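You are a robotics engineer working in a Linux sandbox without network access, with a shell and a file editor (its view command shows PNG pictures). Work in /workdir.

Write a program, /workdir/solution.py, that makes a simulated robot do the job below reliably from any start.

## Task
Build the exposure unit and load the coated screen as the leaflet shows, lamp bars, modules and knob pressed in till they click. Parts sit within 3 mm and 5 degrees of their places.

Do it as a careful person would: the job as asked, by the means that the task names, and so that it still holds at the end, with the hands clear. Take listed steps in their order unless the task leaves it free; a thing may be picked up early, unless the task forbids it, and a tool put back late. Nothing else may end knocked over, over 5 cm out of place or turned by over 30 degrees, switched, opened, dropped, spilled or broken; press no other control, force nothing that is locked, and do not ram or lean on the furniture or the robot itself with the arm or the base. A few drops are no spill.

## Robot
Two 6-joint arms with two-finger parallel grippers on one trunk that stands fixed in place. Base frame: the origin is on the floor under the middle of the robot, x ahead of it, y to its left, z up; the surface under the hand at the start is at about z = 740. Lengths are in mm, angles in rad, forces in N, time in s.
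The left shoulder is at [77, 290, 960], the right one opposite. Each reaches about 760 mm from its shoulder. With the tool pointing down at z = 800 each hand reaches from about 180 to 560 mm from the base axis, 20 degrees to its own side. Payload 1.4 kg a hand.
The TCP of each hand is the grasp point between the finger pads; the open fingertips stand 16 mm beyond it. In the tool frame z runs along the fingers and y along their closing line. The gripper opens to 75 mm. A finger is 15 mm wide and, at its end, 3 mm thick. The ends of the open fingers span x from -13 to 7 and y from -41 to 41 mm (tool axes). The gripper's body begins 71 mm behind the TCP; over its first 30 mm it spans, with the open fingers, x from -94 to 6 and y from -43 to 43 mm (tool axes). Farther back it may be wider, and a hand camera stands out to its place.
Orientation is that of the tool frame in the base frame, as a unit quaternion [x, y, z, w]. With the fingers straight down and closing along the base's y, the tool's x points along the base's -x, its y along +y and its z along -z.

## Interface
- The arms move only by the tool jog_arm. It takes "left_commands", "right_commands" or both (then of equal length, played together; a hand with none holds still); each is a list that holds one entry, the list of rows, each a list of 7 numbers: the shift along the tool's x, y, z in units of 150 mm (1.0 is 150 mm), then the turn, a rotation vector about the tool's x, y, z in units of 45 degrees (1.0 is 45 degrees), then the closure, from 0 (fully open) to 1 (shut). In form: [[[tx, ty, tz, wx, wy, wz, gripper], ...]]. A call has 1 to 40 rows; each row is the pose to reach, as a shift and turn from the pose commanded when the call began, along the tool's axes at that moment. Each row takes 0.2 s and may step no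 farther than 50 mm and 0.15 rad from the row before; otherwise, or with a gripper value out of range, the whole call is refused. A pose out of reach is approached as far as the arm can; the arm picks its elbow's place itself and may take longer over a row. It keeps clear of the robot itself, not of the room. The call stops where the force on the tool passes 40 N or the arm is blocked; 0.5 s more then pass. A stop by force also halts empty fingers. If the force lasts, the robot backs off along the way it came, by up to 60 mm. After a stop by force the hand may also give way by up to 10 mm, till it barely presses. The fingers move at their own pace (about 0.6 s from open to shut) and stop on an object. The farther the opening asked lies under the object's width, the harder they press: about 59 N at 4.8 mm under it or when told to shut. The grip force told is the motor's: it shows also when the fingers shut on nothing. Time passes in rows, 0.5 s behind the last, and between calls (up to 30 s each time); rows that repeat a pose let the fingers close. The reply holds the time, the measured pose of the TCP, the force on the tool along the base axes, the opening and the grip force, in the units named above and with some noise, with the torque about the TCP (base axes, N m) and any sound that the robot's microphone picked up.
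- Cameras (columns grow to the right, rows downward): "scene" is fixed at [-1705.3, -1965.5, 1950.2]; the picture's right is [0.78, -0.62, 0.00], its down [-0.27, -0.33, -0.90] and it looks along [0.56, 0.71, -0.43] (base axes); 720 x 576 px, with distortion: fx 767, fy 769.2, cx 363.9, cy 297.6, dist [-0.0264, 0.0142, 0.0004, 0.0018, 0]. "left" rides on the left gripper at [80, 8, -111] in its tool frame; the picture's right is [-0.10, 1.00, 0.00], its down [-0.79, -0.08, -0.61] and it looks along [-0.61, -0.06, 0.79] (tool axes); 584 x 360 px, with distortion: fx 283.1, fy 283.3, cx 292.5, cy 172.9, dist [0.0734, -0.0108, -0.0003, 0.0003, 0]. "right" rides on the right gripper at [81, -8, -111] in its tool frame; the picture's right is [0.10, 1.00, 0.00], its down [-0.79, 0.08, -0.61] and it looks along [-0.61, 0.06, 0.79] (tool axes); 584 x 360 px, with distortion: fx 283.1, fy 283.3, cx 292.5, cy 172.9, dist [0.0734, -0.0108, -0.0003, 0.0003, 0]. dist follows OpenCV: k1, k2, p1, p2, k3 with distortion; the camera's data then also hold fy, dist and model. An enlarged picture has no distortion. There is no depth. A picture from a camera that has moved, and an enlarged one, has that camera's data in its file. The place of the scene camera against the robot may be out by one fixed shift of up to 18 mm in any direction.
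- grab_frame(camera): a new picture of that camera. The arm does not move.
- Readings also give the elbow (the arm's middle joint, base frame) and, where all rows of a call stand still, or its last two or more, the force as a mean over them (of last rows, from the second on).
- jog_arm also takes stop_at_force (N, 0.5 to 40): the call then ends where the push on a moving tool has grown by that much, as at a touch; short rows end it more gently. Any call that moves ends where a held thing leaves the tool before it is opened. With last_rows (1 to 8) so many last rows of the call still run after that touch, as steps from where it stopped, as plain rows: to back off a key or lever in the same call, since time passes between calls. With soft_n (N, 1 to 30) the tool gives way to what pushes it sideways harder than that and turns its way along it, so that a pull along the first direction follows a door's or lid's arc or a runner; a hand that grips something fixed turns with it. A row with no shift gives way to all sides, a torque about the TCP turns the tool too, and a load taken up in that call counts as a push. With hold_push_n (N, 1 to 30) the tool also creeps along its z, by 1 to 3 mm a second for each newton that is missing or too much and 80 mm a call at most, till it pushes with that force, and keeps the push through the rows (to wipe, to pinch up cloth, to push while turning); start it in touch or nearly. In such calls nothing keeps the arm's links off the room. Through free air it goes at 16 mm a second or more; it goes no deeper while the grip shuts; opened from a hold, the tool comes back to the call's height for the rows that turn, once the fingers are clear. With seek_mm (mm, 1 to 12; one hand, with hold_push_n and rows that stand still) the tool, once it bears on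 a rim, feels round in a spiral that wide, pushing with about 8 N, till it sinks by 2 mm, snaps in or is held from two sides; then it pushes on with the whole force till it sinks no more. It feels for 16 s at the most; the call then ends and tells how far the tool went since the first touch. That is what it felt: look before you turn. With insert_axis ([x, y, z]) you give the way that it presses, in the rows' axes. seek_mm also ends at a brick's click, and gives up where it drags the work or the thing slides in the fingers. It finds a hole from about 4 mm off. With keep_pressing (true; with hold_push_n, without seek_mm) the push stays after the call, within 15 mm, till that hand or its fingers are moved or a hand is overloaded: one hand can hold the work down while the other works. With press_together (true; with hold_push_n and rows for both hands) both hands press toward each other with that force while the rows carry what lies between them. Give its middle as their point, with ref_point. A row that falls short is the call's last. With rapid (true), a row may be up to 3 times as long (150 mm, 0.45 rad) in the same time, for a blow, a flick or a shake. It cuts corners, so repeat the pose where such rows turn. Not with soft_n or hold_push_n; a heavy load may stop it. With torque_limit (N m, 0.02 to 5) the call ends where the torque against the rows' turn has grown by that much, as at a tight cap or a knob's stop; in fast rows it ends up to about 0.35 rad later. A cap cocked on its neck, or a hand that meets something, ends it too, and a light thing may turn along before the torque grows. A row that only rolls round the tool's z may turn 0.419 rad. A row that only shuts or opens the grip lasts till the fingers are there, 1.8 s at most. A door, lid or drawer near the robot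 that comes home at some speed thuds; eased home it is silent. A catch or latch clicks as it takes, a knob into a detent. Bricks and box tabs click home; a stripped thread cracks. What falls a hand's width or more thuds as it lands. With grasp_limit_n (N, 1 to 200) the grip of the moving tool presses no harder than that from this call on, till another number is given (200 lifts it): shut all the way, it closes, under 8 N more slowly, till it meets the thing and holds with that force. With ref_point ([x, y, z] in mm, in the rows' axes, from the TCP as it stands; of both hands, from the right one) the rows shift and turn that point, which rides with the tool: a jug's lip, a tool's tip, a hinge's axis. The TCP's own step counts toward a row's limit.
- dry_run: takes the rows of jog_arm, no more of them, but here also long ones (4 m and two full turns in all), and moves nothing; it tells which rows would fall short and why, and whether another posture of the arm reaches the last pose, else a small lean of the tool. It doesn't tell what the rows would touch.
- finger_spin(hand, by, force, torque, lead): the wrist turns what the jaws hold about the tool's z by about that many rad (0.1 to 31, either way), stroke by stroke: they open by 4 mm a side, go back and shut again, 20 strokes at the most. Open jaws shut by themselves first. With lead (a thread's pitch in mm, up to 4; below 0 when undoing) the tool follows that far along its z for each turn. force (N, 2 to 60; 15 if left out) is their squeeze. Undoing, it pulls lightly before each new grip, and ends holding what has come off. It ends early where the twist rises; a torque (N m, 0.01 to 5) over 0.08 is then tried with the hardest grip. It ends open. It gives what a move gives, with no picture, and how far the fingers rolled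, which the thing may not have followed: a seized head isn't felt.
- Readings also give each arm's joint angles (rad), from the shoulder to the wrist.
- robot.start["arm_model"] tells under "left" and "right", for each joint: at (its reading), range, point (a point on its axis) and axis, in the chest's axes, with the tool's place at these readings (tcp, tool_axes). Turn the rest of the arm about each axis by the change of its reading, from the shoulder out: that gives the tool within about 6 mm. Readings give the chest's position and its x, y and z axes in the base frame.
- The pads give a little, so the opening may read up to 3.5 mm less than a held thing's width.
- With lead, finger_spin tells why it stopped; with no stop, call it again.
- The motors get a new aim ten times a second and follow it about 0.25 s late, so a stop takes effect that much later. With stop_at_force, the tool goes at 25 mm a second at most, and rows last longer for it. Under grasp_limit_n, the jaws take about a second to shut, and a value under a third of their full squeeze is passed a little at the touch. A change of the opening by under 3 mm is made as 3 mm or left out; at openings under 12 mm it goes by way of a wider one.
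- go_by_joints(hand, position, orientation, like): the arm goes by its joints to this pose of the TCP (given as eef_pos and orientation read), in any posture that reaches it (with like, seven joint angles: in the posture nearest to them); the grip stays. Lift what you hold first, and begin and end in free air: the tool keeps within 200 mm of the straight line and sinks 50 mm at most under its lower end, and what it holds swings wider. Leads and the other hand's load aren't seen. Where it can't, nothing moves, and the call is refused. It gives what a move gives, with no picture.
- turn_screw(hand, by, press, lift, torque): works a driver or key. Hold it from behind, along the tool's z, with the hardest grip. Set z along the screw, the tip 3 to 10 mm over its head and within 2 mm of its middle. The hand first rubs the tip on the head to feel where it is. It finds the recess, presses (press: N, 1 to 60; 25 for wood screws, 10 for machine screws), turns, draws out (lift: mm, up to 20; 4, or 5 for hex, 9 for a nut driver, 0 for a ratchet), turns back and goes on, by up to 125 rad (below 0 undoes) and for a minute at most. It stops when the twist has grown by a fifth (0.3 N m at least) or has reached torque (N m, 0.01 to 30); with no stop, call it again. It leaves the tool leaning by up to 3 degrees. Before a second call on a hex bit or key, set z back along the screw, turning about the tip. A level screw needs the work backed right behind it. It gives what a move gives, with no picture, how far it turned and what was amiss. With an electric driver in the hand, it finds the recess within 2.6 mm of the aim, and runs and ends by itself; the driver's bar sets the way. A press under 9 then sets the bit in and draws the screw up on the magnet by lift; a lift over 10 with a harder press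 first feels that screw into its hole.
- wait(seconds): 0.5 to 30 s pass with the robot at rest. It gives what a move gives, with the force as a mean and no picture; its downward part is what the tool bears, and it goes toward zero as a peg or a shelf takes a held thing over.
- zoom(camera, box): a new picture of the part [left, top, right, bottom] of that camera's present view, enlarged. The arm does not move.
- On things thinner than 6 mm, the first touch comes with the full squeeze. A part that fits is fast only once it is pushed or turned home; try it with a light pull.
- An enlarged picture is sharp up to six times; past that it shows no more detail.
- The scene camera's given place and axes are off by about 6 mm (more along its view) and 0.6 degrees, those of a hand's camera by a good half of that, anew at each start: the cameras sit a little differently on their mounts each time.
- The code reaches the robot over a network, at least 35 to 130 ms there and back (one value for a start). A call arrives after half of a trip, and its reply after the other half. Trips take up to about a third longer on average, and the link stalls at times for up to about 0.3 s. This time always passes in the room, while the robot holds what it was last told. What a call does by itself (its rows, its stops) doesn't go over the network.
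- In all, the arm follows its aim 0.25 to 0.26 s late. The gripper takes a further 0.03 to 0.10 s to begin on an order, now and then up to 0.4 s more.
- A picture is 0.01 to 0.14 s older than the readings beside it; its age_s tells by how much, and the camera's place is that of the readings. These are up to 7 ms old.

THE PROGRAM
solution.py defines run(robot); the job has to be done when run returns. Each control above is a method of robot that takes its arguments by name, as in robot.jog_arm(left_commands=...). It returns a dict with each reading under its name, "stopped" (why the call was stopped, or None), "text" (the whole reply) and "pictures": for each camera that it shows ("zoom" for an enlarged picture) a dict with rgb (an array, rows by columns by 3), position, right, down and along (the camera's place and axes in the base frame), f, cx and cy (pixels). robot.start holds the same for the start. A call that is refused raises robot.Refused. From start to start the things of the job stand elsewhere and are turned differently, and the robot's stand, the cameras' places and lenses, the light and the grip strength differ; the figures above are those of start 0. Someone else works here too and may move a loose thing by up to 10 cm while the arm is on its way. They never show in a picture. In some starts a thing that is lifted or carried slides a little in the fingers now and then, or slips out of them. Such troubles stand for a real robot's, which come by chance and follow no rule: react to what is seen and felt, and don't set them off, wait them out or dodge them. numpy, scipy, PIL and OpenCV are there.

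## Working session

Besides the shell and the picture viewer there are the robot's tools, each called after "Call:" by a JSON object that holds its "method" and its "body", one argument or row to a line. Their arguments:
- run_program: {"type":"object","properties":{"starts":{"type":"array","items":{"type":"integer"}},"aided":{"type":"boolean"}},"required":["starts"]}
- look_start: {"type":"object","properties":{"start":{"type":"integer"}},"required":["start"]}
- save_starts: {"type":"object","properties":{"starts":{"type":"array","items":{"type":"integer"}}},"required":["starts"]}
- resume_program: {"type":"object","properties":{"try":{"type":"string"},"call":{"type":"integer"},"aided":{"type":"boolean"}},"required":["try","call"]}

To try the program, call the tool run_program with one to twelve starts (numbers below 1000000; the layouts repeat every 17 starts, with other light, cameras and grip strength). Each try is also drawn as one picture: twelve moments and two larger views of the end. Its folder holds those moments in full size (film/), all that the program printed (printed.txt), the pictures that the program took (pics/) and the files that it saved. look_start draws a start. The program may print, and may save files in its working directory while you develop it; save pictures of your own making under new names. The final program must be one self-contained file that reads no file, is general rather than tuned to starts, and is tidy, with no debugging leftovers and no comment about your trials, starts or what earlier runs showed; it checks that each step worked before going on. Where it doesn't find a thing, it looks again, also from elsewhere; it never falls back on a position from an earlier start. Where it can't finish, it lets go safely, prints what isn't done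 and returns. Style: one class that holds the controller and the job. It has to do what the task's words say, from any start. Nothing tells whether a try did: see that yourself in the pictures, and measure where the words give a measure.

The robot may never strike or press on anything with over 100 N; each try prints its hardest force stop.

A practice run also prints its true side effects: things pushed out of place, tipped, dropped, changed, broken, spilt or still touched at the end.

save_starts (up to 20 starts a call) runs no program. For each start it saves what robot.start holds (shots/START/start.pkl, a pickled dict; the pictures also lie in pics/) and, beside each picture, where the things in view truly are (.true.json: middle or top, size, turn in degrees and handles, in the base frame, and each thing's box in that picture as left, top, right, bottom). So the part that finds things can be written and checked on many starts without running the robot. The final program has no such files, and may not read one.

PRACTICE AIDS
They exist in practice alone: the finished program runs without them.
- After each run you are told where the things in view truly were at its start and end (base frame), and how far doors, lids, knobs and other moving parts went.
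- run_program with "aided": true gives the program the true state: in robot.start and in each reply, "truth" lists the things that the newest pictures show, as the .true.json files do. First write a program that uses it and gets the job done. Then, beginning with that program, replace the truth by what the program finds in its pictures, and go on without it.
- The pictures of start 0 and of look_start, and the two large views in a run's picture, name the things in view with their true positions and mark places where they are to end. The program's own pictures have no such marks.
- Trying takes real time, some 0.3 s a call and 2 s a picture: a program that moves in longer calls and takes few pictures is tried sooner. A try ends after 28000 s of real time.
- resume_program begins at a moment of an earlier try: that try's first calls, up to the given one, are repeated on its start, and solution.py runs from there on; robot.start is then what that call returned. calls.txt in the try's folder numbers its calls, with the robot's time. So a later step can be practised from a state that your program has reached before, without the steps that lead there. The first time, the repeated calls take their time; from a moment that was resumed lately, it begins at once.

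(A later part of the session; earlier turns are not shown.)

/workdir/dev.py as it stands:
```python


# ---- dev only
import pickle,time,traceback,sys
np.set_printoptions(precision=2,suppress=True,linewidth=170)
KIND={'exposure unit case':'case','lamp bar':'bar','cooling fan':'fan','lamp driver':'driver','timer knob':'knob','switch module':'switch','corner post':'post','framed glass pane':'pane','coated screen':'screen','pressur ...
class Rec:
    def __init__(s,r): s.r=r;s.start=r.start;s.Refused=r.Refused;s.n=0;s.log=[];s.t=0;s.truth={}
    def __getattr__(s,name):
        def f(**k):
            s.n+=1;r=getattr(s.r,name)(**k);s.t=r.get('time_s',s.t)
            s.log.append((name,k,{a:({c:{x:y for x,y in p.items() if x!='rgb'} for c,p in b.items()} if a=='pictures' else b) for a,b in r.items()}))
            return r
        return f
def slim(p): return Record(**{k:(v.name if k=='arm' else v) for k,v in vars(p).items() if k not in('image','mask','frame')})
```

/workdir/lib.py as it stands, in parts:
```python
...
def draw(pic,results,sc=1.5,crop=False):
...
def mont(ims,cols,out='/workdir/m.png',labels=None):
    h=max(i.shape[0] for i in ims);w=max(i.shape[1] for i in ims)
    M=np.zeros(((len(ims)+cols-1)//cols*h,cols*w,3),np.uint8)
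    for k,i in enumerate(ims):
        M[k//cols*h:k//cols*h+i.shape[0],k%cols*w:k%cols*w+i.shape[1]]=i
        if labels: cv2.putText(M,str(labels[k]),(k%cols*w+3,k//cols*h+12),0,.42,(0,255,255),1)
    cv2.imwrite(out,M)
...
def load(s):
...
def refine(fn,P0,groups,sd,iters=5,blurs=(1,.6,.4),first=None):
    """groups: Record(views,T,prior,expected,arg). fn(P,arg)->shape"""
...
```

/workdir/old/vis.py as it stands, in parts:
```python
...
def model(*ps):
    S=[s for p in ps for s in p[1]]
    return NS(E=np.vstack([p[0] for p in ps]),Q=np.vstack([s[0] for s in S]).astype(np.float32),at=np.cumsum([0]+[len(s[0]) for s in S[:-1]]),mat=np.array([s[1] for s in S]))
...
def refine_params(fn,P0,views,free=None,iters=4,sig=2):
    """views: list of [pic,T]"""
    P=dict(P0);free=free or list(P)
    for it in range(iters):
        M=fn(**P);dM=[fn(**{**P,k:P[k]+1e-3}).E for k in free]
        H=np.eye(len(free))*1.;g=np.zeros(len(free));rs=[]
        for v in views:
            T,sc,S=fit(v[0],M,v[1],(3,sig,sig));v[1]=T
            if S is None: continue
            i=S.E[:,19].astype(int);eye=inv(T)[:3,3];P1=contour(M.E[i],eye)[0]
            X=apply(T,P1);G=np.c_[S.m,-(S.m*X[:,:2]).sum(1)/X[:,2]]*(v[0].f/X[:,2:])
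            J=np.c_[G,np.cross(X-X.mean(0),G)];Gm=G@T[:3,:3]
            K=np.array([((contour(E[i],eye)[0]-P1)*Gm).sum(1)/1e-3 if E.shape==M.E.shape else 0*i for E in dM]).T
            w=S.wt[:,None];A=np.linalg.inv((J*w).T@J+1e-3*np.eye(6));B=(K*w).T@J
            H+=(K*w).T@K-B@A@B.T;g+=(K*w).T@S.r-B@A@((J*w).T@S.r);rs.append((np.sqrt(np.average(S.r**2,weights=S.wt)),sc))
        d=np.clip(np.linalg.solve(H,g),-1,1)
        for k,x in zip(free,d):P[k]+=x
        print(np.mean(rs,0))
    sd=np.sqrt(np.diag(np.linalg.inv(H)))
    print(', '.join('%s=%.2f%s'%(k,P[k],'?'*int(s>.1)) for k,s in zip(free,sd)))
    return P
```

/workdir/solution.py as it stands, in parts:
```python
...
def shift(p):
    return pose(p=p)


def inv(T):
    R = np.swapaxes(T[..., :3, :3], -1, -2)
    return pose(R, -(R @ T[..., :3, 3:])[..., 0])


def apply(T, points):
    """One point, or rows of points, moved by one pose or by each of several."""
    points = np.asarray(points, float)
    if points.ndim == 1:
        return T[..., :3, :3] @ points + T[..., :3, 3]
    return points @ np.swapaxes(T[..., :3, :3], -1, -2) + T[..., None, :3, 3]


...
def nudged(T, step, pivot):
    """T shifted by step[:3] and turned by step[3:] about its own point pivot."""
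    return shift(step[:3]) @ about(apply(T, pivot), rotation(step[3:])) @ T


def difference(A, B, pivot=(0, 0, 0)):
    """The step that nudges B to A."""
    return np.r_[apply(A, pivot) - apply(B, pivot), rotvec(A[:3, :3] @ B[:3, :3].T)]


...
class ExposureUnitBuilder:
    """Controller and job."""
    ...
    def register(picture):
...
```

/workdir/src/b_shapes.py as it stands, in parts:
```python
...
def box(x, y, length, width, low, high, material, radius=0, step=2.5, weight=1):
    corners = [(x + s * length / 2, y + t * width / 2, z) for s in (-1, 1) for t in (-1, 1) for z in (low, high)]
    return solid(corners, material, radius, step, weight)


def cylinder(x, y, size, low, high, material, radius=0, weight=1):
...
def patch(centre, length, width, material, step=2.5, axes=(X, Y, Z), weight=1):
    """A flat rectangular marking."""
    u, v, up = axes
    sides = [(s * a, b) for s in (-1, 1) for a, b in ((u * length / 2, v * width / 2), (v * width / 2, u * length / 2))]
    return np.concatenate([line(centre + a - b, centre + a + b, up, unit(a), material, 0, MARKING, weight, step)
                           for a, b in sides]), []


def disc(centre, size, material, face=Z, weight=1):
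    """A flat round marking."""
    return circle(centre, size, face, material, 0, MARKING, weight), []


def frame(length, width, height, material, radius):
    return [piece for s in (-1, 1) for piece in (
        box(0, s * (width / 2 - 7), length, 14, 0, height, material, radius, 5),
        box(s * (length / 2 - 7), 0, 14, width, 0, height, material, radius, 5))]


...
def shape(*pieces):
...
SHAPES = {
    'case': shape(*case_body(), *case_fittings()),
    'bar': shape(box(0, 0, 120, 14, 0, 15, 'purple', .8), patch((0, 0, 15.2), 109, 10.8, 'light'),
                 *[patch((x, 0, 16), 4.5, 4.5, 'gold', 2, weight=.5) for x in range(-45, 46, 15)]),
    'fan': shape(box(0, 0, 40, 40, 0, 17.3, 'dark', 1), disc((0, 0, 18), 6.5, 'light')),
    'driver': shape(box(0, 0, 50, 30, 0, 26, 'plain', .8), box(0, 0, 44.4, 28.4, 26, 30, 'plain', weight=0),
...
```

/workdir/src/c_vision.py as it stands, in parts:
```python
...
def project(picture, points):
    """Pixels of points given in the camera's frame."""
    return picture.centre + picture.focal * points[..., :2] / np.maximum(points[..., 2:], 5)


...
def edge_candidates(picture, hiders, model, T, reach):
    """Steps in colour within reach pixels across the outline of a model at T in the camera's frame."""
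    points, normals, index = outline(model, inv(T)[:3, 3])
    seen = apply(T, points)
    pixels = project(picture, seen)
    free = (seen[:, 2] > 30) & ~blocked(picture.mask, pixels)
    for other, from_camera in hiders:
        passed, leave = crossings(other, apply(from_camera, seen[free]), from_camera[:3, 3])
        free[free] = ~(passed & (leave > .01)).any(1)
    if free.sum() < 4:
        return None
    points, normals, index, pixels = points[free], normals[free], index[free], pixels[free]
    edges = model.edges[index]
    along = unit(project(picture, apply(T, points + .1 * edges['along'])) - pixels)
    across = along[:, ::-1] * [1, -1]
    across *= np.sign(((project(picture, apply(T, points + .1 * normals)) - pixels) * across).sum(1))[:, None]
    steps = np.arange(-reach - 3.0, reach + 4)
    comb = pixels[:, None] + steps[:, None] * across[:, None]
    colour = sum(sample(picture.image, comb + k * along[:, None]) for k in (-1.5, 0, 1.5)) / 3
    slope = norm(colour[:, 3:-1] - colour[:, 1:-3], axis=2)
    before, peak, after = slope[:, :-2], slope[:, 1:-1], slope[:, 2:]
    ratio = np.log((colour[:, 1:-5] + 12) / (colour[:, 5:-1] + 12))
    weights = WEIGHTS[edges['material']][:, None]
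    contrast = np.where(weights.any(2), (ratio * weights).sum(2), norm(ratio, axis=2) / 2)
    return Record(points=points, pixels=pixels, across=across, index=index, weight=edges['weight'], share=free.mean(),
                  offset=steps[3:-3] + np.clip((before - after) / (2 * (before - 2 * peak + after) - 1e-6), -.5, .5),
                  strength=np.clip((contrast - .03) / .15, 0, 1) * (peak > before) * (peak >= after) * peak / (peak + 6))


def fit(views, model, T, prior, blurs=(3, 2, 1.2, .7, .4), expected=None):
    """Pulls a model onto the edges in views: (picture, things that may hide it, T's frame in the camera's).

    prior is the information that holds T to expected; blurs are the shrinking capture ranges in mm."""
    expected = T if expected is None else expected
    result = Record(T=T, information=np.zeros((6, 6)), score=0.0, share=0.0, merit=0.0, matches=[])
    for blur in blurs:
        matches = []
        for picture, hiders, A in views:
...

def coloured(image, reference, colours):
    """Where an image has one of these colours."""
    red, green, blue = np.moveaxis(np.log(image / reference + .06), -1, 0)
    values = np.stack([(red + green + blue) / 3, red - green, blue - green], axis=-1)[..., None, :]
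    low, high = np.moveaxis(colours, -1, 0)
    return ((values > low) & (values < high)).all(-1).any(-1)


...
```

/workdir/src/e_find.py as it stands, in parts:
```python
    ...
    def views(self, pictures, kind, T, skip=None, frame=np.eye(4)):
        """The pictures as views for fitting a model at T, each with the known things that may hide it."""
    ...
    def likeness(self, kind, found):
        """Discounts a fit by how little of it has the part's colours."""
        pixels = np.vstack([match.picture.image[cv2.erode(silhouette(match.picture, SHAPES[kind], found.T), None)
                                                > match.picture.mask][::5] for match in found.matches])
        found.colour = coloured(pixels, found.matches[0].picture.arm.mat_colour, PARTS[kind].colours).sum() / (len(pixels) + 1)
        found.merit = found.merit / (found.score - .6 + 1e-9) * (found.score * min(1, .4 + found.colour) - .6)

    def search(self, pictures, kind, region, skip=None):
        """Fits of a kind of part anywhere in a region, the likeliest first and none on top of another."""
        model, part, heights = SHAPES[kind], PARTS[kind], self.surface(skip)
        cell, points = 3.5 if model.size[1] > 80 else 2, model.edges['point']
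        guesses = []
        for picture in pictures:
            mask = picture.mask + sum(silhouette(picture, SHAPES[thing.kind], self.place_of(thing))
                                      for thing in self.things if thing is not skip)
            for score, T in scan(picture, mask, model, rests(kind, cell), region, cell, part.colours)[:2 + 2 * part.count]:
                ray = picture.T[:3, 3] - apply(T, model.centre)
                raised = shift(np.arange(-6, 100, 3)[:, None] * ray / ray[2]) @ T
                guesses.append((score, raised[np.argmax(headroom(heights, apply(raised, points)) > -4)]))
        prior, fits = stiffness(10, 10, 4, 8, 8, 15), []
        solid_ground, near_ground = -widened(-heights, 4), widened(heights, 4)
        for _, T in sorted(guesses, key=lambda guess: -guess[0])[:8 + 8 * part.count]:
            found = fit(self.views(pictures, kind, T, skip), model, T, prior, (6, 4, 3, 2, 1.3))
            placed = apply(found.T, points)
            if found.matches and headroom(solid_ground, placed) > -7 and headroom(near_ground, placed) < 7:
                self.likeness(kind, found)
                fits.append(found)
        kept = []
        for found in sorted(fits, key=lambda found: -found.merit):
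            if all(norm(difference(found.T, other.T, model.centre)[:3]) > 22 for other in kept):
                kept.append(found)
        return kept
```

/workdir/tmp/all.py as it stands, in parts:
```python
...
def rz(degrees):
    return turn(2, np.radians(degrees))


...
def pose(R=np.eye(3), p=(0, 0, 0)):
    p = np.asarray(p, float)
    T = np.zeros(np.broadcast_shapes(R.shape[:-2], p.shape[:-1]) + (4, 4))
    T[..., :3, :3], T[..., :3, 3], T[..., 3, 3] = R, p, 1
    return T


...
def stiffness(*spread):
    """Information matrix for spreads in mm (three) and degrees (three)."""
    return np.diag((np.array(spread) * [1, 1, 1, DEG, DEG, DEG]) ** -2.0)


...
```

Call:
{"method": "run_program", "body": {
  "starts": [0,5,6,8,13,16],
  "aided": true
}}

```text
start 0: the program ran to its end; ended at 202 s after 155 calls; force stops 0; side effects: none; picture: runs/010_start0/film.png
truly, at the start (base frame, mm): exposure unit case middle [464.0, 43.0, 759.0], turned -92.0 degrees; corner post middle [509.0, 194.0, 767.0], turned 175.0 degrees; corner post middle [381.0, 253.0, 780.0], turned -90.0 degrees; corner post middle [298.0, 181.0, 748.0], turned -171.0 degrees; corner post middle [290.0, 234.0, 780.0], turned -90.0 degrees; framed glass pane middle [592.0, 409.0, 755.0], turned -39.0 degrees; coated screen middle [349.0, 394.0, 758.0], turned -135.0 degrees; pressure pad middle [570.0, -190.0, 780.0], turned -90.0 degrees; ring weight middle [418.0, -314.0, 760.0], turned -16.0 degrees; lamp bar middle [485.0, -190.0, 757.0], turned -90.0 degrees; lamp bar middle [441.0, -190.0, 757.0], turned -90.0 degrees; lamp bar middle [397.0, -190.0, 757.0], turned -90.0 degrees; lamp bar middle [302.0, -247.0, 757.0], turned 179.0 degrees; lamp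 driver middle [637.0, -384.0, 758.0], turned -149.0 degrees; cooling fan middle [266.0, -359.0, 756.0], turned -161.0 degrees; switch module middle [520.0, -347.0, 760.0], turned -56.0 degrees
truly, at the end (base frame, mm): exposure unit case middle [464.0, 43.0, 759.0], turned -92.0 degrees; corner post middle [509.0, 194.0, 767.0], turned 175.0 degrees; corner post middle [381.0, 253.0, 780.0], turned -90.0 degrees; corner post middle [298.0, 181.0, 748.0], turned -171.0 degrees; corner post middle [290.0, 234.0, 780.0], turned -90.0 degrees; framed glass pane middle [592.0, 409.0, 755.0], turned -39.0 degrees; coated screen middle [349.0, 394.0, 758.0], turned -135.0 degrees; pressure pad middle [570.0, -190.0, 780.0], turned -90.0 degrees; ring weight middle [418.0, -314.0, 760.0], turned -16.0 degrees; lamp bar middle [485.0, -190.0, 757.0], turned -90.0 degrees; lamp bar middle [441.0, -190.0, 757.0], turned -90.0 degrees; lamp bar middle [397.0, -190.0, 757.0], turned -90.0 degrees; lamp bar middle [302.0, -247.0, 757.0], turned 179.0 degrees; lamp driver middle [637.0, -384.0, 758.0], turned -149.0 degrees; cooling fan middle [266.0, -359.0, 756.0], turned -161.0 degrees; switch module middle [520.0, -347.0, 760.0], turned -56.0 degrees
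survey 82.9 8.916375945999999
[0.81 3.78 0.  ]
201.6

start 5: the program ran to its end; ended at 202 s after 156 calls; force stops 0; side effects: none; picture: runs/010_start5/film.png
truly, at the start (base frame, mm): exposure unit case middle [530.0, 210.0, 759.0], turned -89.0 degrees; corner post middle [670.0, 360.0, 771.0], turned 53.0 degrees; corner post middle [385.0, 362.0, 771.0], turned -106.0 degrees; corner post middle [454.0, 469.0, 780.0], turned 171.0 degrees; framed glass pane middle [650.0, 562.0, 755.0], turned -172.0 degrees; coated screen middle [377.0, 588.0, 758.0], turned -109.0 degrees; pressure pad middle [617.0, -39.0, 780.0], turned -92.0 degrees; ring weight middle [644.0, -224.0, 759.0], turned 135.0 degrees; lamp bar middle [297.0, -177.0, 747.0], turned -88.0 degrees; lamp bar middle [513.0, -14.0, 757.0], turned 62.0 degrees; lamp bar middle [444.0, -31.0, 757.0], turned -92.0 degrees; lamp bar middle [340.0, -10.0, 757.0], turned -144.0 degrees; lamp driver middle [674.0, -151.0, 763.0], turned 8.0 degrees; cooling fan middle [407.0, -218.0, 756.0], turned -78.0 degrees; switch module middle [560.0, -160.0, 760.0], turned -21.0 degrees; timer knob middle [499.0, -238.0, 751.0], turned 3.0 degrees
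truly, at the end (base frame, mm): exposure unit case middle [530.0, 210.0, 759.0], turned -89.0 degrees; corner post middle [670.0, 360.0, 771.0], turned 53.0 degrees; corner post middle [385.0, 362.0, 771.0], turned -106.0 degrees; corner post middle [454.0, 469.0, 780.0], turned 171.0 degrees; framed glass pane middle [650.0, 562.0, 755.0], turned -172.0 degrees; coated screen middle [377.0, 588.0, 758.0], turned -109.0 degrees; pressure pad middle [617.0, -39.0, 780.0], turned -92.0 degrees; ring weight middle [644.0, -224.0, 759.0], turned 135.0 degrees; lamp bar middle [513.0, -14.0, 757.0], turned 62.0 degrees; lamp bar middle [444.0, -31.0, 757.0], turned -92.0 degrees; lamp bar middle [340.0, -10.0, 757.0], turned -144.0 degrees; lamp driver middle [674.0, -151.0, 763.0], turned 8.0 degrees; cooling fan middle [407.0, -218.0, 756.0], turned -78.0 degrees; switch module middle [560.0, -160.0, 760.0], turned -21.0 degrees; timer knob middle [500.0, -315.0, 751.0], turned 1.0 degrees; parts board middle [502.0, 522.0, 750.0], turned -92.0 degrees
survey 81.3 7.3171224640000005
[-10.28   5.21   0.  ]
201.6

start 6: the program ran to its end; ended at 203 s after 155 calls; force stops 0; side effects: none; picture: runs/010_start6/film.png
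truly, at the start (base frame, mm): exposure unit case middle [531.0, -1.0, 759.0], turned -90.0 degrees; corner post middle [561.0, 147.0, 770.0], turned -128.0 degrees; corner post middle [311.0, 226.0, 771.0], turned -44.0 degrees; corner post middle [310.0, 342.0, 771.0], turned 170.0 degrees; corner post middle [517.0, 146.0, 770.0], turned -13.0 degrees; framed glass pane middle [590.0, 295.0, 755.0], turned -90.0 degrees; coated screen middle [405.0, 330.0, 758.0], turned -90.0 degrees; pressure pad middle [614.0, -263.0, 780.0], turned -94.0 degrees; ring weight middle [592.0, -413.0, 760.0], turned -150.0 degrees; lamp bar middle [332.0, -176.0, 757.0], turned 118.0 degrees; lamp bar middle [482.0, -280.0, 757.0], turned 74.0 degrees; lamp bar middle [534.0, -271.0, 757.0], turned -103.0 degrees; lamp bar middle [407.0, -282.0, 757.0], turned -98.0 degrees; lamp driver middle [526.0, -388.0, 764.0], turned -94.0 degrees; cooling fan middle [466.0, -402.0, 758.0], turned 93.0 degrees; switch module middle [361.0, -406.0, 760.0], turned 112.0 degrees
truly, at the end (base frame, mm): exposure unit case middle [531.0, -1.0, 759.0], turned -90.0 degrees; corner post middle [561.0, 147.0, 770.0], turned -128.0 degrees; corner post middle [311.0, 226.0, 771.0], turned -44.0 degrees; corner post middle [310.0, 342.0, 771.0], turned 170.0 degrees; corner post middle [517.0, 146.0, 770.0], turned -13.0 degrees; framed glass pane middle [590.0, 295.0, 755.0], turned -90.0 degrees; coated screen middle [405.0, 330.0, 758.0], turned -90.0 degrees; pressure pad middle [614.0, -263.0, 780.0], turned -94.0 degrees; ring weight middle [592.0, -413.0, 760.0], turned -150.0 degrees; lamp bar middle [332.0, -176.0, 757.0], turned 118.0 degrees; lamp bar middle [482.0, -280.0,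 757.0], turned 74.0 degrees; lamp bar middle [534.0, -271.0, 757.0], turned -103.0 degrees; lamp bar middle [407.0, -282.0, 757.0], turned -98.0 degrees; lamp driver middle [526.0, -388.0, 764.0], turned -94.0 degrees; cooling fan middle [466.0, -402.0, 758.0], turned 93.0 degrees; switch module middle [361.0, -406.0, 760.0], turned 112.0 degrees
survey 87.0 8.628846448000001
[ 2.57 -6.86  0.  ]
202.5

start 8: the program ran to its end; ended at 218 s after 155 calls; force stops 0; side effects: none; picture: runs/010_start8/film.png
truly, at the start (base frame, mm): exposure unit case middle [500.0, 50.0, 759.0], turned -90.0 degrees; corner post middle [349.0, 205.0, 771.0], turned 64.0 degrees; corner post middle [386.0, 268.0, 780.0], turned -143.0 degrees; corner post middle [461.0, 211.0, 771.0], turned 88.0 degrees; corner post middle [563.0, 290.0, 780.0], turned 106.0 degrees; framed glass pane middle [606.0, 419.0, 755.0], turned -15.0 degrees; coated screen middle [397.0, 435.0, 758.0], turned 72.0 degrees; pressure pad middle [621.0, -219.0, 780.0], turned -93.0 degrees; ring weight middle [387.0, -366.0, 760.0], turned -171.0 degrees; lamp bar middle [537.0, -215.0, 757.0], turned -93.0 degrees; lamp bar middle [493.0, -213.0, 757.0], turned -93.0 degrees; lamp bar middle [449.0, -211.0, 757.0], turned -93.0 degrees; lamp bar middle [341.0, -194.0, 757.0], turned -89.0 degrees; lamp driver middle [401.0, -240.0, 764.0], turned -103.0 degrees; cooling fan middle [662.0, -371.0, 758.0], turned -147.0 degrees; switch module middle [517.0, -350.0, 760.0], turned -155.0 degrees
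truly, at the end (base frame, mm): exposure unit case middle [500.0, 50.0, 759.0], turned -90.0 degrees; corner post middle [349.0, 205.0, 771.0], turned 64.0 degrees; corner post middle [386.0, 268.0, 780.0], turned -143.0 degrees; corner post middle [461.0, 211.0, 771.0], turned 88.0 degrees; corner post middle [563.0, 290.0, 780.0], turned 106.0 degrees; framed glass pane middle [606.0, 419.0, 755.0], turned -15.0 degrees; coated screen middle [397.0, 435.0, 758.0], turned 72.0 degrees; pressure pad middle [621.0, -219.0, 780.0], turned -93.0 degrees; ring weight middle [387.0, -366.0, 760.0], turned -171.0 degrees; lamp bar middle [537.0, -215.0, 757.0], turned -93.0 degrees; lamp bar middle [493.0, -213.0, 757.0], turned -93.0 degrees; lamp bar middle [449.0, -211.0, 757.0], turned -93.0 degrees; lamp bar middle [341.0, -194.0, 757.0], turned -89.0 degrees; lamp driver middle [401.0, -240.0, 764.0], turned -103.0 degrees; cooling fan middle [662.0, -371.0, 758.0], turned -147.0 degrees; switch module middle [517.0, -350.0, 760.0], turned -155.0 degrees
survey 90.2 8.576949296
[ 1.43 -0.82  0.  ]
217.4

start 13: the program ran to its end; ended at 200 s after 155 calls; force stops 0; side effects: none; picture: runs/010_start13/film.png
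truly, at the start (base frame, mm): exposure unit case middle [425.0, 42.0, 759.0], turned 20.0 degrees; corner post middle [345.0, 178.0, 748.0], turned -4.0 degrees; corner post middle [593.0, 216.0, 780.0], turned -119.0 degrees; corner post middle [493.0, 210.0, 780.0], turned -88.0 degrees; corner post middle [393.0, 322.0, 780.0], turned -15.0 degrees; framed glass pane middle [584.0, 410.0, 755.0], turned -141.0 degrees; coated screen middle [352.0, 463.0, 758.0], turned 179.0 degrees; pressure pad middle [626.0, -263.0, 779.0], turned 175.0 degrees; ring weight middle [610.0, -378.0, 758.0], turned 168.0 degrees; lamp bar middle [528.0, -236.0, 757.0], turned -83.0 degrees; lamp bar middle [437.0, -201.0, 757.0], turned -96.0 degrees; lamp bar middle [393.0, -196.0, 757.0], turned -96.0 degrees; lamp bar middle [414.0, -320.0, 757.0], turned -178.0 degrees; lamp driver middle [306.0, -316.0, 764.0], turned -115.0 degrees; cooling fan middle [403.0, -373.0, 758.0], turned 167.0 degrees; switch module middle [339.0, -401.0, 752.0], turned -16.0 degrees
truly, at the end (base frame, mm): exposure unit case middle [425.0, 42.0, 759.0], turned 20.0 degrees; corner post middle [345.0, 178.0, 748.0], turned -4.0 degrees; corner post middle [593.0, 216.0, 780.0], turned -119.0 degrees; corner post middle [493.0, 210.0, 780.0], turned -88.0 degrees; corner post middle [393.0, 322.0, 780.0], turned -15.0 degrees; framed glass pane middle [584.0, 410.0, 755.0], turned -141.0 degrees; coated screen middle [352.0, 463.0, 758.0], turned 179.0 degrees; pressure pad middle [626.0, -263.0, 779.0], turned 175.0 degrees; ring weight middle [610.0, -378.0, 758.0], turned 168.0 degrees; lamp bar middle [528.0, -236.0, 757.0], turned -83.0 degrees; lamp bar middle [437.0, -201.0, 757.0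], turned -96.0 degrees; lamp bar middle [393.0, -196.0, 757.0], turned -96.0 degrees; lamp bar middle [414.0, -320.0, 757.0], turned -178.0 degrees; lamp driver middle [306.0, -316.0, 764.0], turned -115.0 degrees; cooling fan middle [403.0, -373.0, 758.0], turned 167.0 degrees; switch module middle [339.0, -401.0, 752.0], turned -16.0 degrees
survey 85.7 8.842675195
[-0.53 -3.89  0.  ]
199.6

start 16: the program ran to its end; ended at 208 s after 155 calls; force stops 0; side effects: none; picture: runs/010_start16/film.png
truly, at the start (base frame, mm): exposure unit case middle [542.0, 5.0, 759.0], turned -86.0 degrees; corner post middle [500.0, 268.0, 780.0], turned 70.0 degrees; corner post middle [419.0, 209.0, 780.0], turned -71.0 degrees; corner post middle [488.0, 229.0, 780.0], turned -56.0 degrees; corner post middle [542.0, 285.0, 780.0], turned 87.0 degrees; framed glass pane middle [615.0, 401.0, 755.0], turned -11.0 degrees; coated screen middle [398.0, 394.0, 758.0], turned 166.0 degrees; pressure pad middle [605.0, -235.0, 780.0], turned -89.0 degrees; ring weight middle [449.0, -384.0, 760.0], turned -53.0 degrees; lamp bar middle [520.0, -237.0, 757.0], turned -89.0 degrees; lamp bar middle [476.0, -238.0, 757.0], turned -89.0 degrees; lamp bar middle [432.0, -238.0, 757.0], turned -89.0 degrees; lamp bar middle [333.0, -210.0, 757.0], turned -130.0 degrees; lamp driver middle [561.0, -345.0, 764.0], turned 44.0 degrees; cooling fan middle [684.0, -422.0, 753.0], turned -49.0 degrees; switch module middle [579.0, -439.0, 752.0], turned 169.0 degrees
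truly, at the end (base frame, mm): exposure unit case middle [542.0, 5.0, 759.0], turned -86.0 degrees; corner post middle [500.0, 268.0, 780.0], turned 70.0 degrees; corner post middle [419.0, 209.0, 780.0], turned -71.0 degrees; corner post middle [488.0, 229.0, 780.0], turned -56.0 degrees; corner post middle [542.0, 285.0, 780.0], turned 87.0 degrees; framed glass pane middle [615.0, 401.0, 755.0], turned -11.0 degrees; coated screen middle [398.0, 394.0, 758.0], turned 166.0 degrees; pressure pad middle [605.0, -235.0, 780.0], turned -89.0 degrees; ring weight middle [449.0, -384.0, 760.0], turned -53.0 degrees; lamp bar middle [520.0, -237.0, 757.0], turned -89.0 degrees; lamp bar middle [476.0, -238.0, 757.0], turned -89.0 degrees; lamp bar middle [432.0, -238.0, 757.0], turned -89.0 degrees; lamp bar middle [333.0, -210.0, 757.0], turned -130.0 degrees; lamp driver middle [561.0, -345.0, 764.0], turned 44.0 degrees; cooling fan middle [684.0, -422.0, 753.0], turned -49.0 degrees; switch module middle [579.0, -439.0, 752.0], turned 169.0 degrees
survey 87.5 9.133517887
[4.27 1.03 0.  ]
207.8
```

```bash
cd /workdir
python3 - <<'E'
p='src/c_vision.py';s=open(p).read()
i=s.index("def fit(");j=s.index("def coloured")
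s=s[:i]+'''def pull_of(match, T, centre):
    """Normal equations of one view, for the model's six freedoms and the camera's two sideways ones."""
    points = apply(T, match.points)
    seen = apply(match.A, points) + match.slip
    miss = match.offset - ((project(match.picture, seen) - match.pixels) * match.across).sum(1)[:, None]
    chance = match.strength * np.exp(-.5 * (miss / match.width) ** 2)
    total = chance.sum(1)
    match.miss, match.found = (chance * miss).sum(1) / (total + 1e-9), total / (total + .15)
    pull = np.c_[match.across, -(match.across * seen[:, :2]).sum(1) / seen[:, 2]] * match.picture.focal / seen[:, 2:]
    match.pull = pull @ match.A[:3, :3]
    J = np.c_[match.pull, np.cross(points - apply(T, centre), match.pull), pull[:, :2]]
    weighted = J.T * (match.found * match.weight / match.variance)
    return weighted @ J, weighted @ match.miss


def fit(views, model, T, prior, blurs=(3, 2, 1.2, .7, .4), expected=None, slack=.01):
    """Pulls a model onto the edges in views: (picture, things that may hide it, T's frame in the camera's).

    prior is the information that holds T to expected, blurs are the shrinking capture ranges in mm, and slack
    is how far each camera may be from its given place."""
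    expected = T if expected is None else expected
    result = Record(T=T, information=np.zeros((6, 6)), score=0.0, share=0.0, sought=0.0, merit=-1.0, matches=[])
    slips = np.zeros((len(views), 3))
    for blur in blurs:
        matches = []
        for (picture, hiders, A), slip in zip(views, slips):
            scale = picture.focal / max(apply(A @ T, model.centre)[2], 100)
            width = max(blur * scale, 1.1)
            match = edge_candidates(picture, hiders, model, shift(slip) @ A @ T, int(2.5 * width) + 1)
            if match:
                match.picture, match.A, match.slip, match.width = picture, A, slip, width
                match.variance = (.2 + (.2 * scale) ** 2 + (width / 4) ** 2) * (1 + match.weight.sum() / 50)
                matches.append(match)
        if not matches:
            return result
        for _ in range(3):
            H, g = np.eye(6 + 2 * len(matches)) / slack ** 2, np.zeros(6 + 2 * len(matches))
            H[:6, :6], g[:6] = prior, prior @ difference(expected, T, model.centre)
            g[6:] = -np.concatenate([match.slip[:2] for match in matches]) / slack ** 2
            for k, match in enumerate(matches):
                rows, (own_H, own_g) = np.r_[:6, 6 + 2 * k, 7 + 2 * k], pull_of(match, T, model.centre)
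                H[np.ix_(rows, rows)] += own_H
                g[rows] += own_g
            step = np.linalg.solve(H, g)
            T = nudged(T, step[:6], model.centre)
            for match, change in zip(matches, step[6:].reshape(-1, 2)):
                match.slip[:2] += change
        support = sum(match.weight @ np.clip(match.found / .65, 0, 1) for match in matches)
        sought = sum(match.weight.sum() for match in matches)
        result = Record(T=T, information=np.linalg.inv(np.linalg.inv(H)[:6, :6]), score=support / sought, sought=sought,
                        merit=support - .6 * sought, share=sum(match.share for match in matches), matches=matches)
    return result


'''+s[j:]
open(p,'w').write(s)
p='src/e_find.py';s=open(p).read()
s=s.replace("(6, 4, 3, 2, 1.3))","(6, 4, 2.5, 1.5, .8, .5), slack=.8)").replace("found.merit / (found.score - .6 + 1e-9) *","found.sought *")
open(p,'w').write(s)
E
cat >> lib.py <<'E'
def fat(B,p):
    p=Record(**vars(p));p.arm=B.arms[p.arm];p.image=cv2.GaussianBlur(p.rgb.astype(np.float32),(0,0),.8);return B.register(p)
def close(s):
    st,arms,case,fix,wide,out,log=pickle.load(open(f'/workdir/runs/010_start{s}/close.pkl','rb'))
    B=ExposureUnitBuilder(Record(start=st));B.arms,B.case,B.fixtures=arms,case,fix;B.log=log
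    return B,[fat(B,p) for p in wide],[(k,P,t,[fat(B,p) for p in ps]) for k,P,t,ps in out]
E
python3 - <<'E'
from lib import *
ims=[];lab=[]
for kind in('driver','knob'):
  for s in(0,5,6,8,13,16):
    B,W,O=close(s)
    for k,P,t,ps in O:
        if k==kind:
            for p in ps: ims.append(cv2.resize(p.rgb[30:330,142:442,::-1],(200,200),interpolation=cv2.INTER_AREA));lab.append(s)
mont(ims,9,labels=lab)
E
```

```text
(no output)
```

View /workdir/m.png

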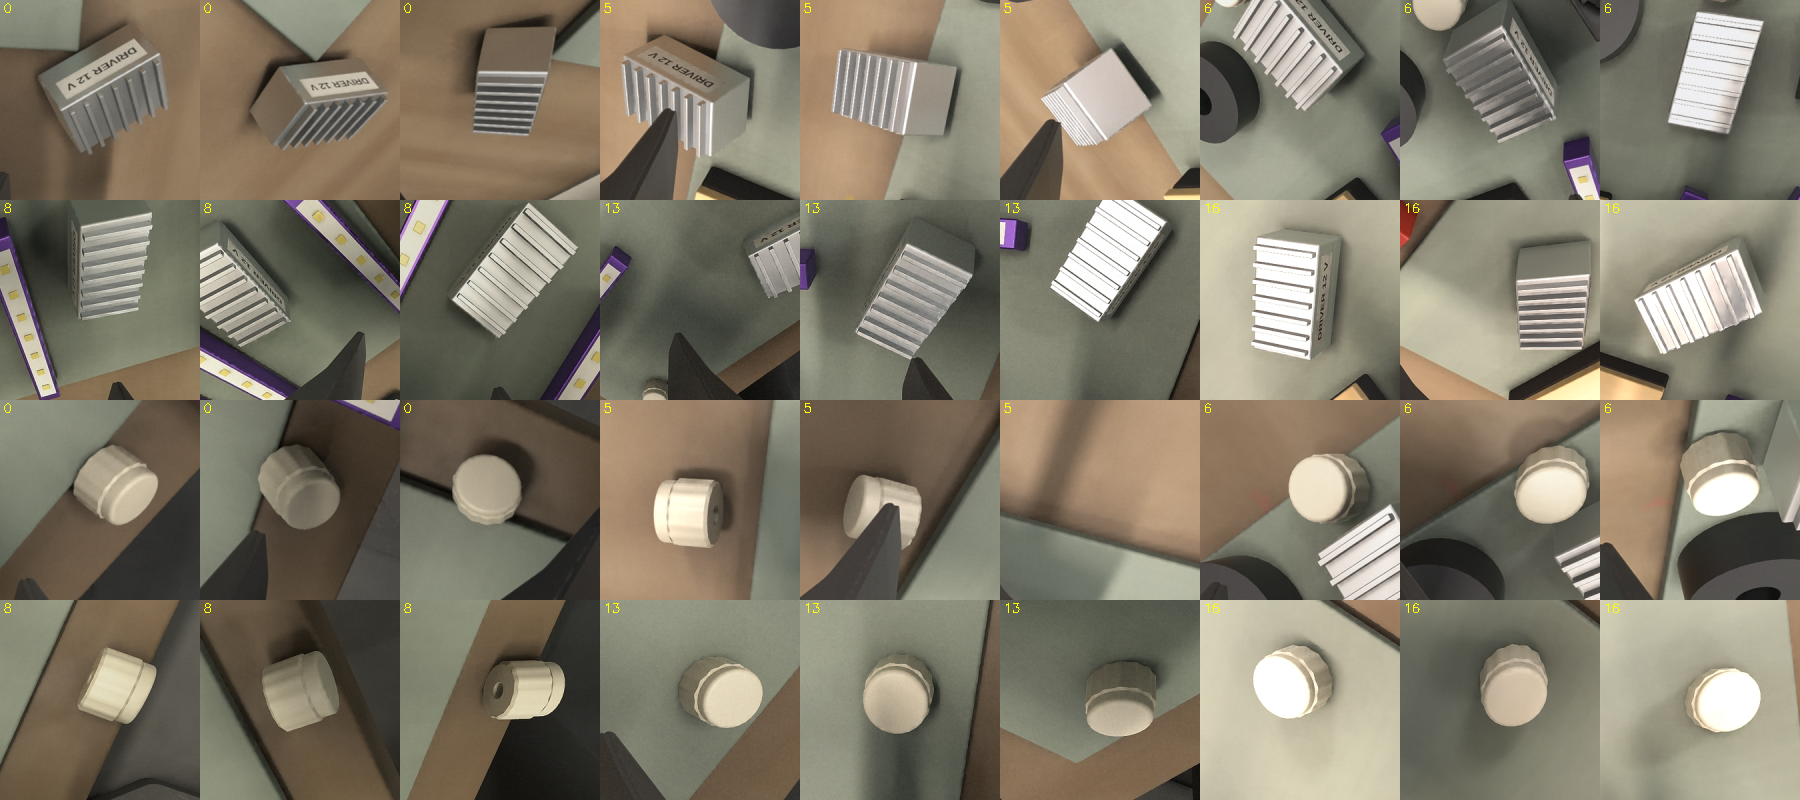

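```bash
cd /workdir && sed -i 's/np.clip((contrast - .03) \/ .15, 0, 1)/np.clip(contrast * 12 - .2, 0, 1)/; s/peak \/ (peak + 6))/peak \/ (peak + 5))/' src/c_vision.py && cat > t7.py <<'E'
from lib import *
MD={
'bar':(lambda h,r,sl,sw,sz,p,lw,lz:shape(box(0,0,120,14,0,h,'purple',r),patch((0,0,sz),sl,sw,'light'),*[patch((k*p,0,lz),lw,lw,'gold',2) for k in range(-3,4)]),dict(h=14.5,r=.8,sl=109,sw=10.8,sz=15,p=15,lw=4.5,lz=16)),
'switch':(lambda h,r,R,t,r2:shape(box(0,0,24,24,0,h,'red',r),cylinder(0,0,R,h,t,'plain',r2)),dict(h=20,r=1,R=7.6,t=23,r2=1)),
'fan':(lambda h,r,R,hz,Ro:shape(box(0,0,40,40,0,h,'dark',r),disc((0,0,hz),R,'light'),disc((0,0,h),Ro,'dark')),dict(h=17.3,r=1,R=6.5,hz=18,Ro=17.7)),
'knob':(lambda R,h,R2,r,t,Rt,Rh:shape(cylinder(0,0,R,0,h,'plain',0),cylinder(0,0,R2,h,t,'steel',r),disc((0,0,t),Rt,'light'),disc((0,0,0),Rh,'dark',-Z)),dict(R=11,h=13,R2=10,r=1.5,t=19,Rt=9.5,Rh=3.4)),
'weight':(lambda R,r,h:shape(cylinder(0,0,26,0,h,'dark',r),disc((0,0,h),R,'dark')),dict(R=8.3,r=0,h=22)),
'post':(lambda h,R,r,R0,t:shape(cylinder(0,0,R0,0,h,'dark',r),cylinder(0,0,R,h,t,'steel',.7)),dict(h=56,R=3,r=0,R0=8,t=63)),
'pad':(lambda h1,h2,R,r,i,t:shape(box(0,0,120-i,90-i,0,h1,'dark',0,5),box(0,0,120,90,h1,h2,'plain',r,5),cylinder(0,0,R,h2,t,'steel',1.5)),dict(h1=16,h2=21,R=7,r=.7,i=0,t=62)),
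'screen':(lambda r,z,h,a:shape(*frame(154,124,h,'plain',r),patch((0,0,z),126+a,96+a,'purple',5),box(0,0,150,120,-1,z,'purple',weight=0)),dict(r=.7,z=1,h=18,a=0)),
'pane':(lambda r,R,h:shape(*frame(186,156,h,'plain',r),*[disc((s*86,u*71,h),R,'dark') for s in(-1,1) for u in(-1,1)]),dict(r=.3,R=4,h=12)),
'driver':(lambda h,r,p,fw,fl,t,ll,lh,lz:shape(box(0,0,50,30,0,h,'plain',r),patch((0,0,h),50-r*.6,30-r*.6,'light'),*[box(k*p,0,fw,fl,h,t,'plain',0,5) for k in range(-3,4)],*[patch((0,15*s,lz),ll,lh,'light',axes=(X,Z,s*Y)) for s in(1,-1)]),dict(h=25,r=.8,p=7.1,fw=1.8,fl=28.4,t=30,ll=42,lh=11,lz=12)),
}
D=[close(s) for s in(0,5,6,8,13,16)];ims=[];rng=np.random.default_rng(0)
for kind in sys.argv[2:]:
    fn,P0=MD[kind];P=np.array(list(P0.values()),float);Ts={}
    for rep in range(2):
      M=SHAPES[kind]=fn(*P);G=[];sc=[]
      for n,(B,W,O) in enumerate(D):
        for j,(k,c,t,ps) in enumerate([o for o in O if o[0]==kind][:2]):
            V=B.views(ps,kind,shift(c))
            if not rep:
                F=B.search(ps,kind,c[:2]+np.array([[-25],[25]]))
                if t and t['tilt']<30:F+=[fit(V,M,pose(rz(t['yaw']),c-M.centre+rng.normal(0,[4,4,.5])),stiffness(10,10,2,*[1+t['tilt']]*2,3),(4,3,2,1.3,.8,.5),slack=.8) for _ in range(8)]
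                if not F:continue
                Ts[n,j]=max(F,key=lambda f:f.merit).T
            if (n,j) not in Ts:continue
            f=fit(V,M,Ts[n,j],stiffness(10,10,5,10,10,10),(2,1.3,.8,.5,.4),slack=.8);sc.append(f.score)
            G+=[Record(views=[v],T=(T:=shift(m.A[:3,:3].T@m.slip)@f.T),expected=T,prior=stiffness(.7,.7,.7,.3,.3,.3),arg=0) for m in f.matches for v in V if v[0] is m.picture and f.score>.55]
      P,sd=refine(lambda P,a:fn(*P),P,G,1,3,(.8,.5,.3))
    print(kind,np.array(sc),', '.join('%s=%.2f%s'%(k,p,'?'*int(s>.15)) for k,p,s in zip(P0,P,sd)))
    ims+=[draw(g.views[0][0],[g.f],1.5,250) for g in G[::max(1,len(G)//7)][:7]]
mont(ims,7,sys.argv[1])
E
python3 t7.py m.png driver knob switch bar screen >tmp/o1 2>&1 & python3 t7.py m2.png fan weight post pad pane; wait; cat tmp/o1
```

```text
rms,score [0.78 0.82]
rms,score [0.63 0.81]
fan [0.83 0.88 0.91 0.92 0.89 0.75] h=17.96, r=1.10, R=6.45, hz=16.87?, Ro=17.63
rms,score [0.29 0.92]
rms,score [0.29 0.91]
weight [0.97 0.82 0.95 0.92 0.93 0.9 ] R=8.33, r=0.33, h=22.17
rms,score [0.58 0.93]
rms,score [0.56 0.93]
post [0.96 0.94 0.93 0.96 0.94 0.92 0.95 0.97 0.88 0.97 0.96 0.93] h=55.47, R=2.98, r=-0.14, R0=7.91, t=62.76
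rms,score [0.36 0.96]
rms,score [0.35 0.95]
pad [0.94 0.95 0.92 1.   0.95 0.99] h1=16.39?, h2=20.57?, R=7.37, r=-0.74?, i=-0.14, t=60.90?
rms,score [0.51 0.98]
rms,score [0.46 0.98]
pane [0.98 0.95 0.97 0.96 1.   0.98] r=0.51, R=3.81, h=9.53?
rms,score [0.68 0.89]
rms,score [0.59 0.92]
driver [0.86 0.91 0.93 0.89 0.9  0.92] h=25.21, r=0.62, p=7.01, fw=1.45?, fl=28.06?, t=30.02?, ll=40.28?, lh=6.64?, lz=13.46
rms,score [0.77 0.97]
rms,score [0.64 0.97]
knob [0.98 0.51 0.99 0.94 1.   1.  ] R=10.81, h=13.15, R2=10.16, r=0.72, t=17.92, Rt=9.96, Rh=2.66?
rms,score [0.52 0.95]
rms,score [0.43 0.95]
switch [0.97 0.96 0.98 0.99 0.86 0.97] h=19.96, r=1.06, R=7.90, t=22.48, r2=0.09?
rms,score [0.55 0.87]
rms,score [0.55 0.87]
bar [0.76 0.8  0.97 0.77 0.9  0.92 0.94 0.89 0.86 0.88 0.91 0.89] h=14.52, r=0.11, sl=108.68, sw=10.75, sz=15.42, p=15.07, lw=4.76, lz=15.60
rms,score [0.54 0.97]
rms,score [0.54 0.97]
screen [0.94 0.99 0.98 0.95 0.99 0.95] r=1.95?, z=0.85?, h=19.07?, a=0.19?
```

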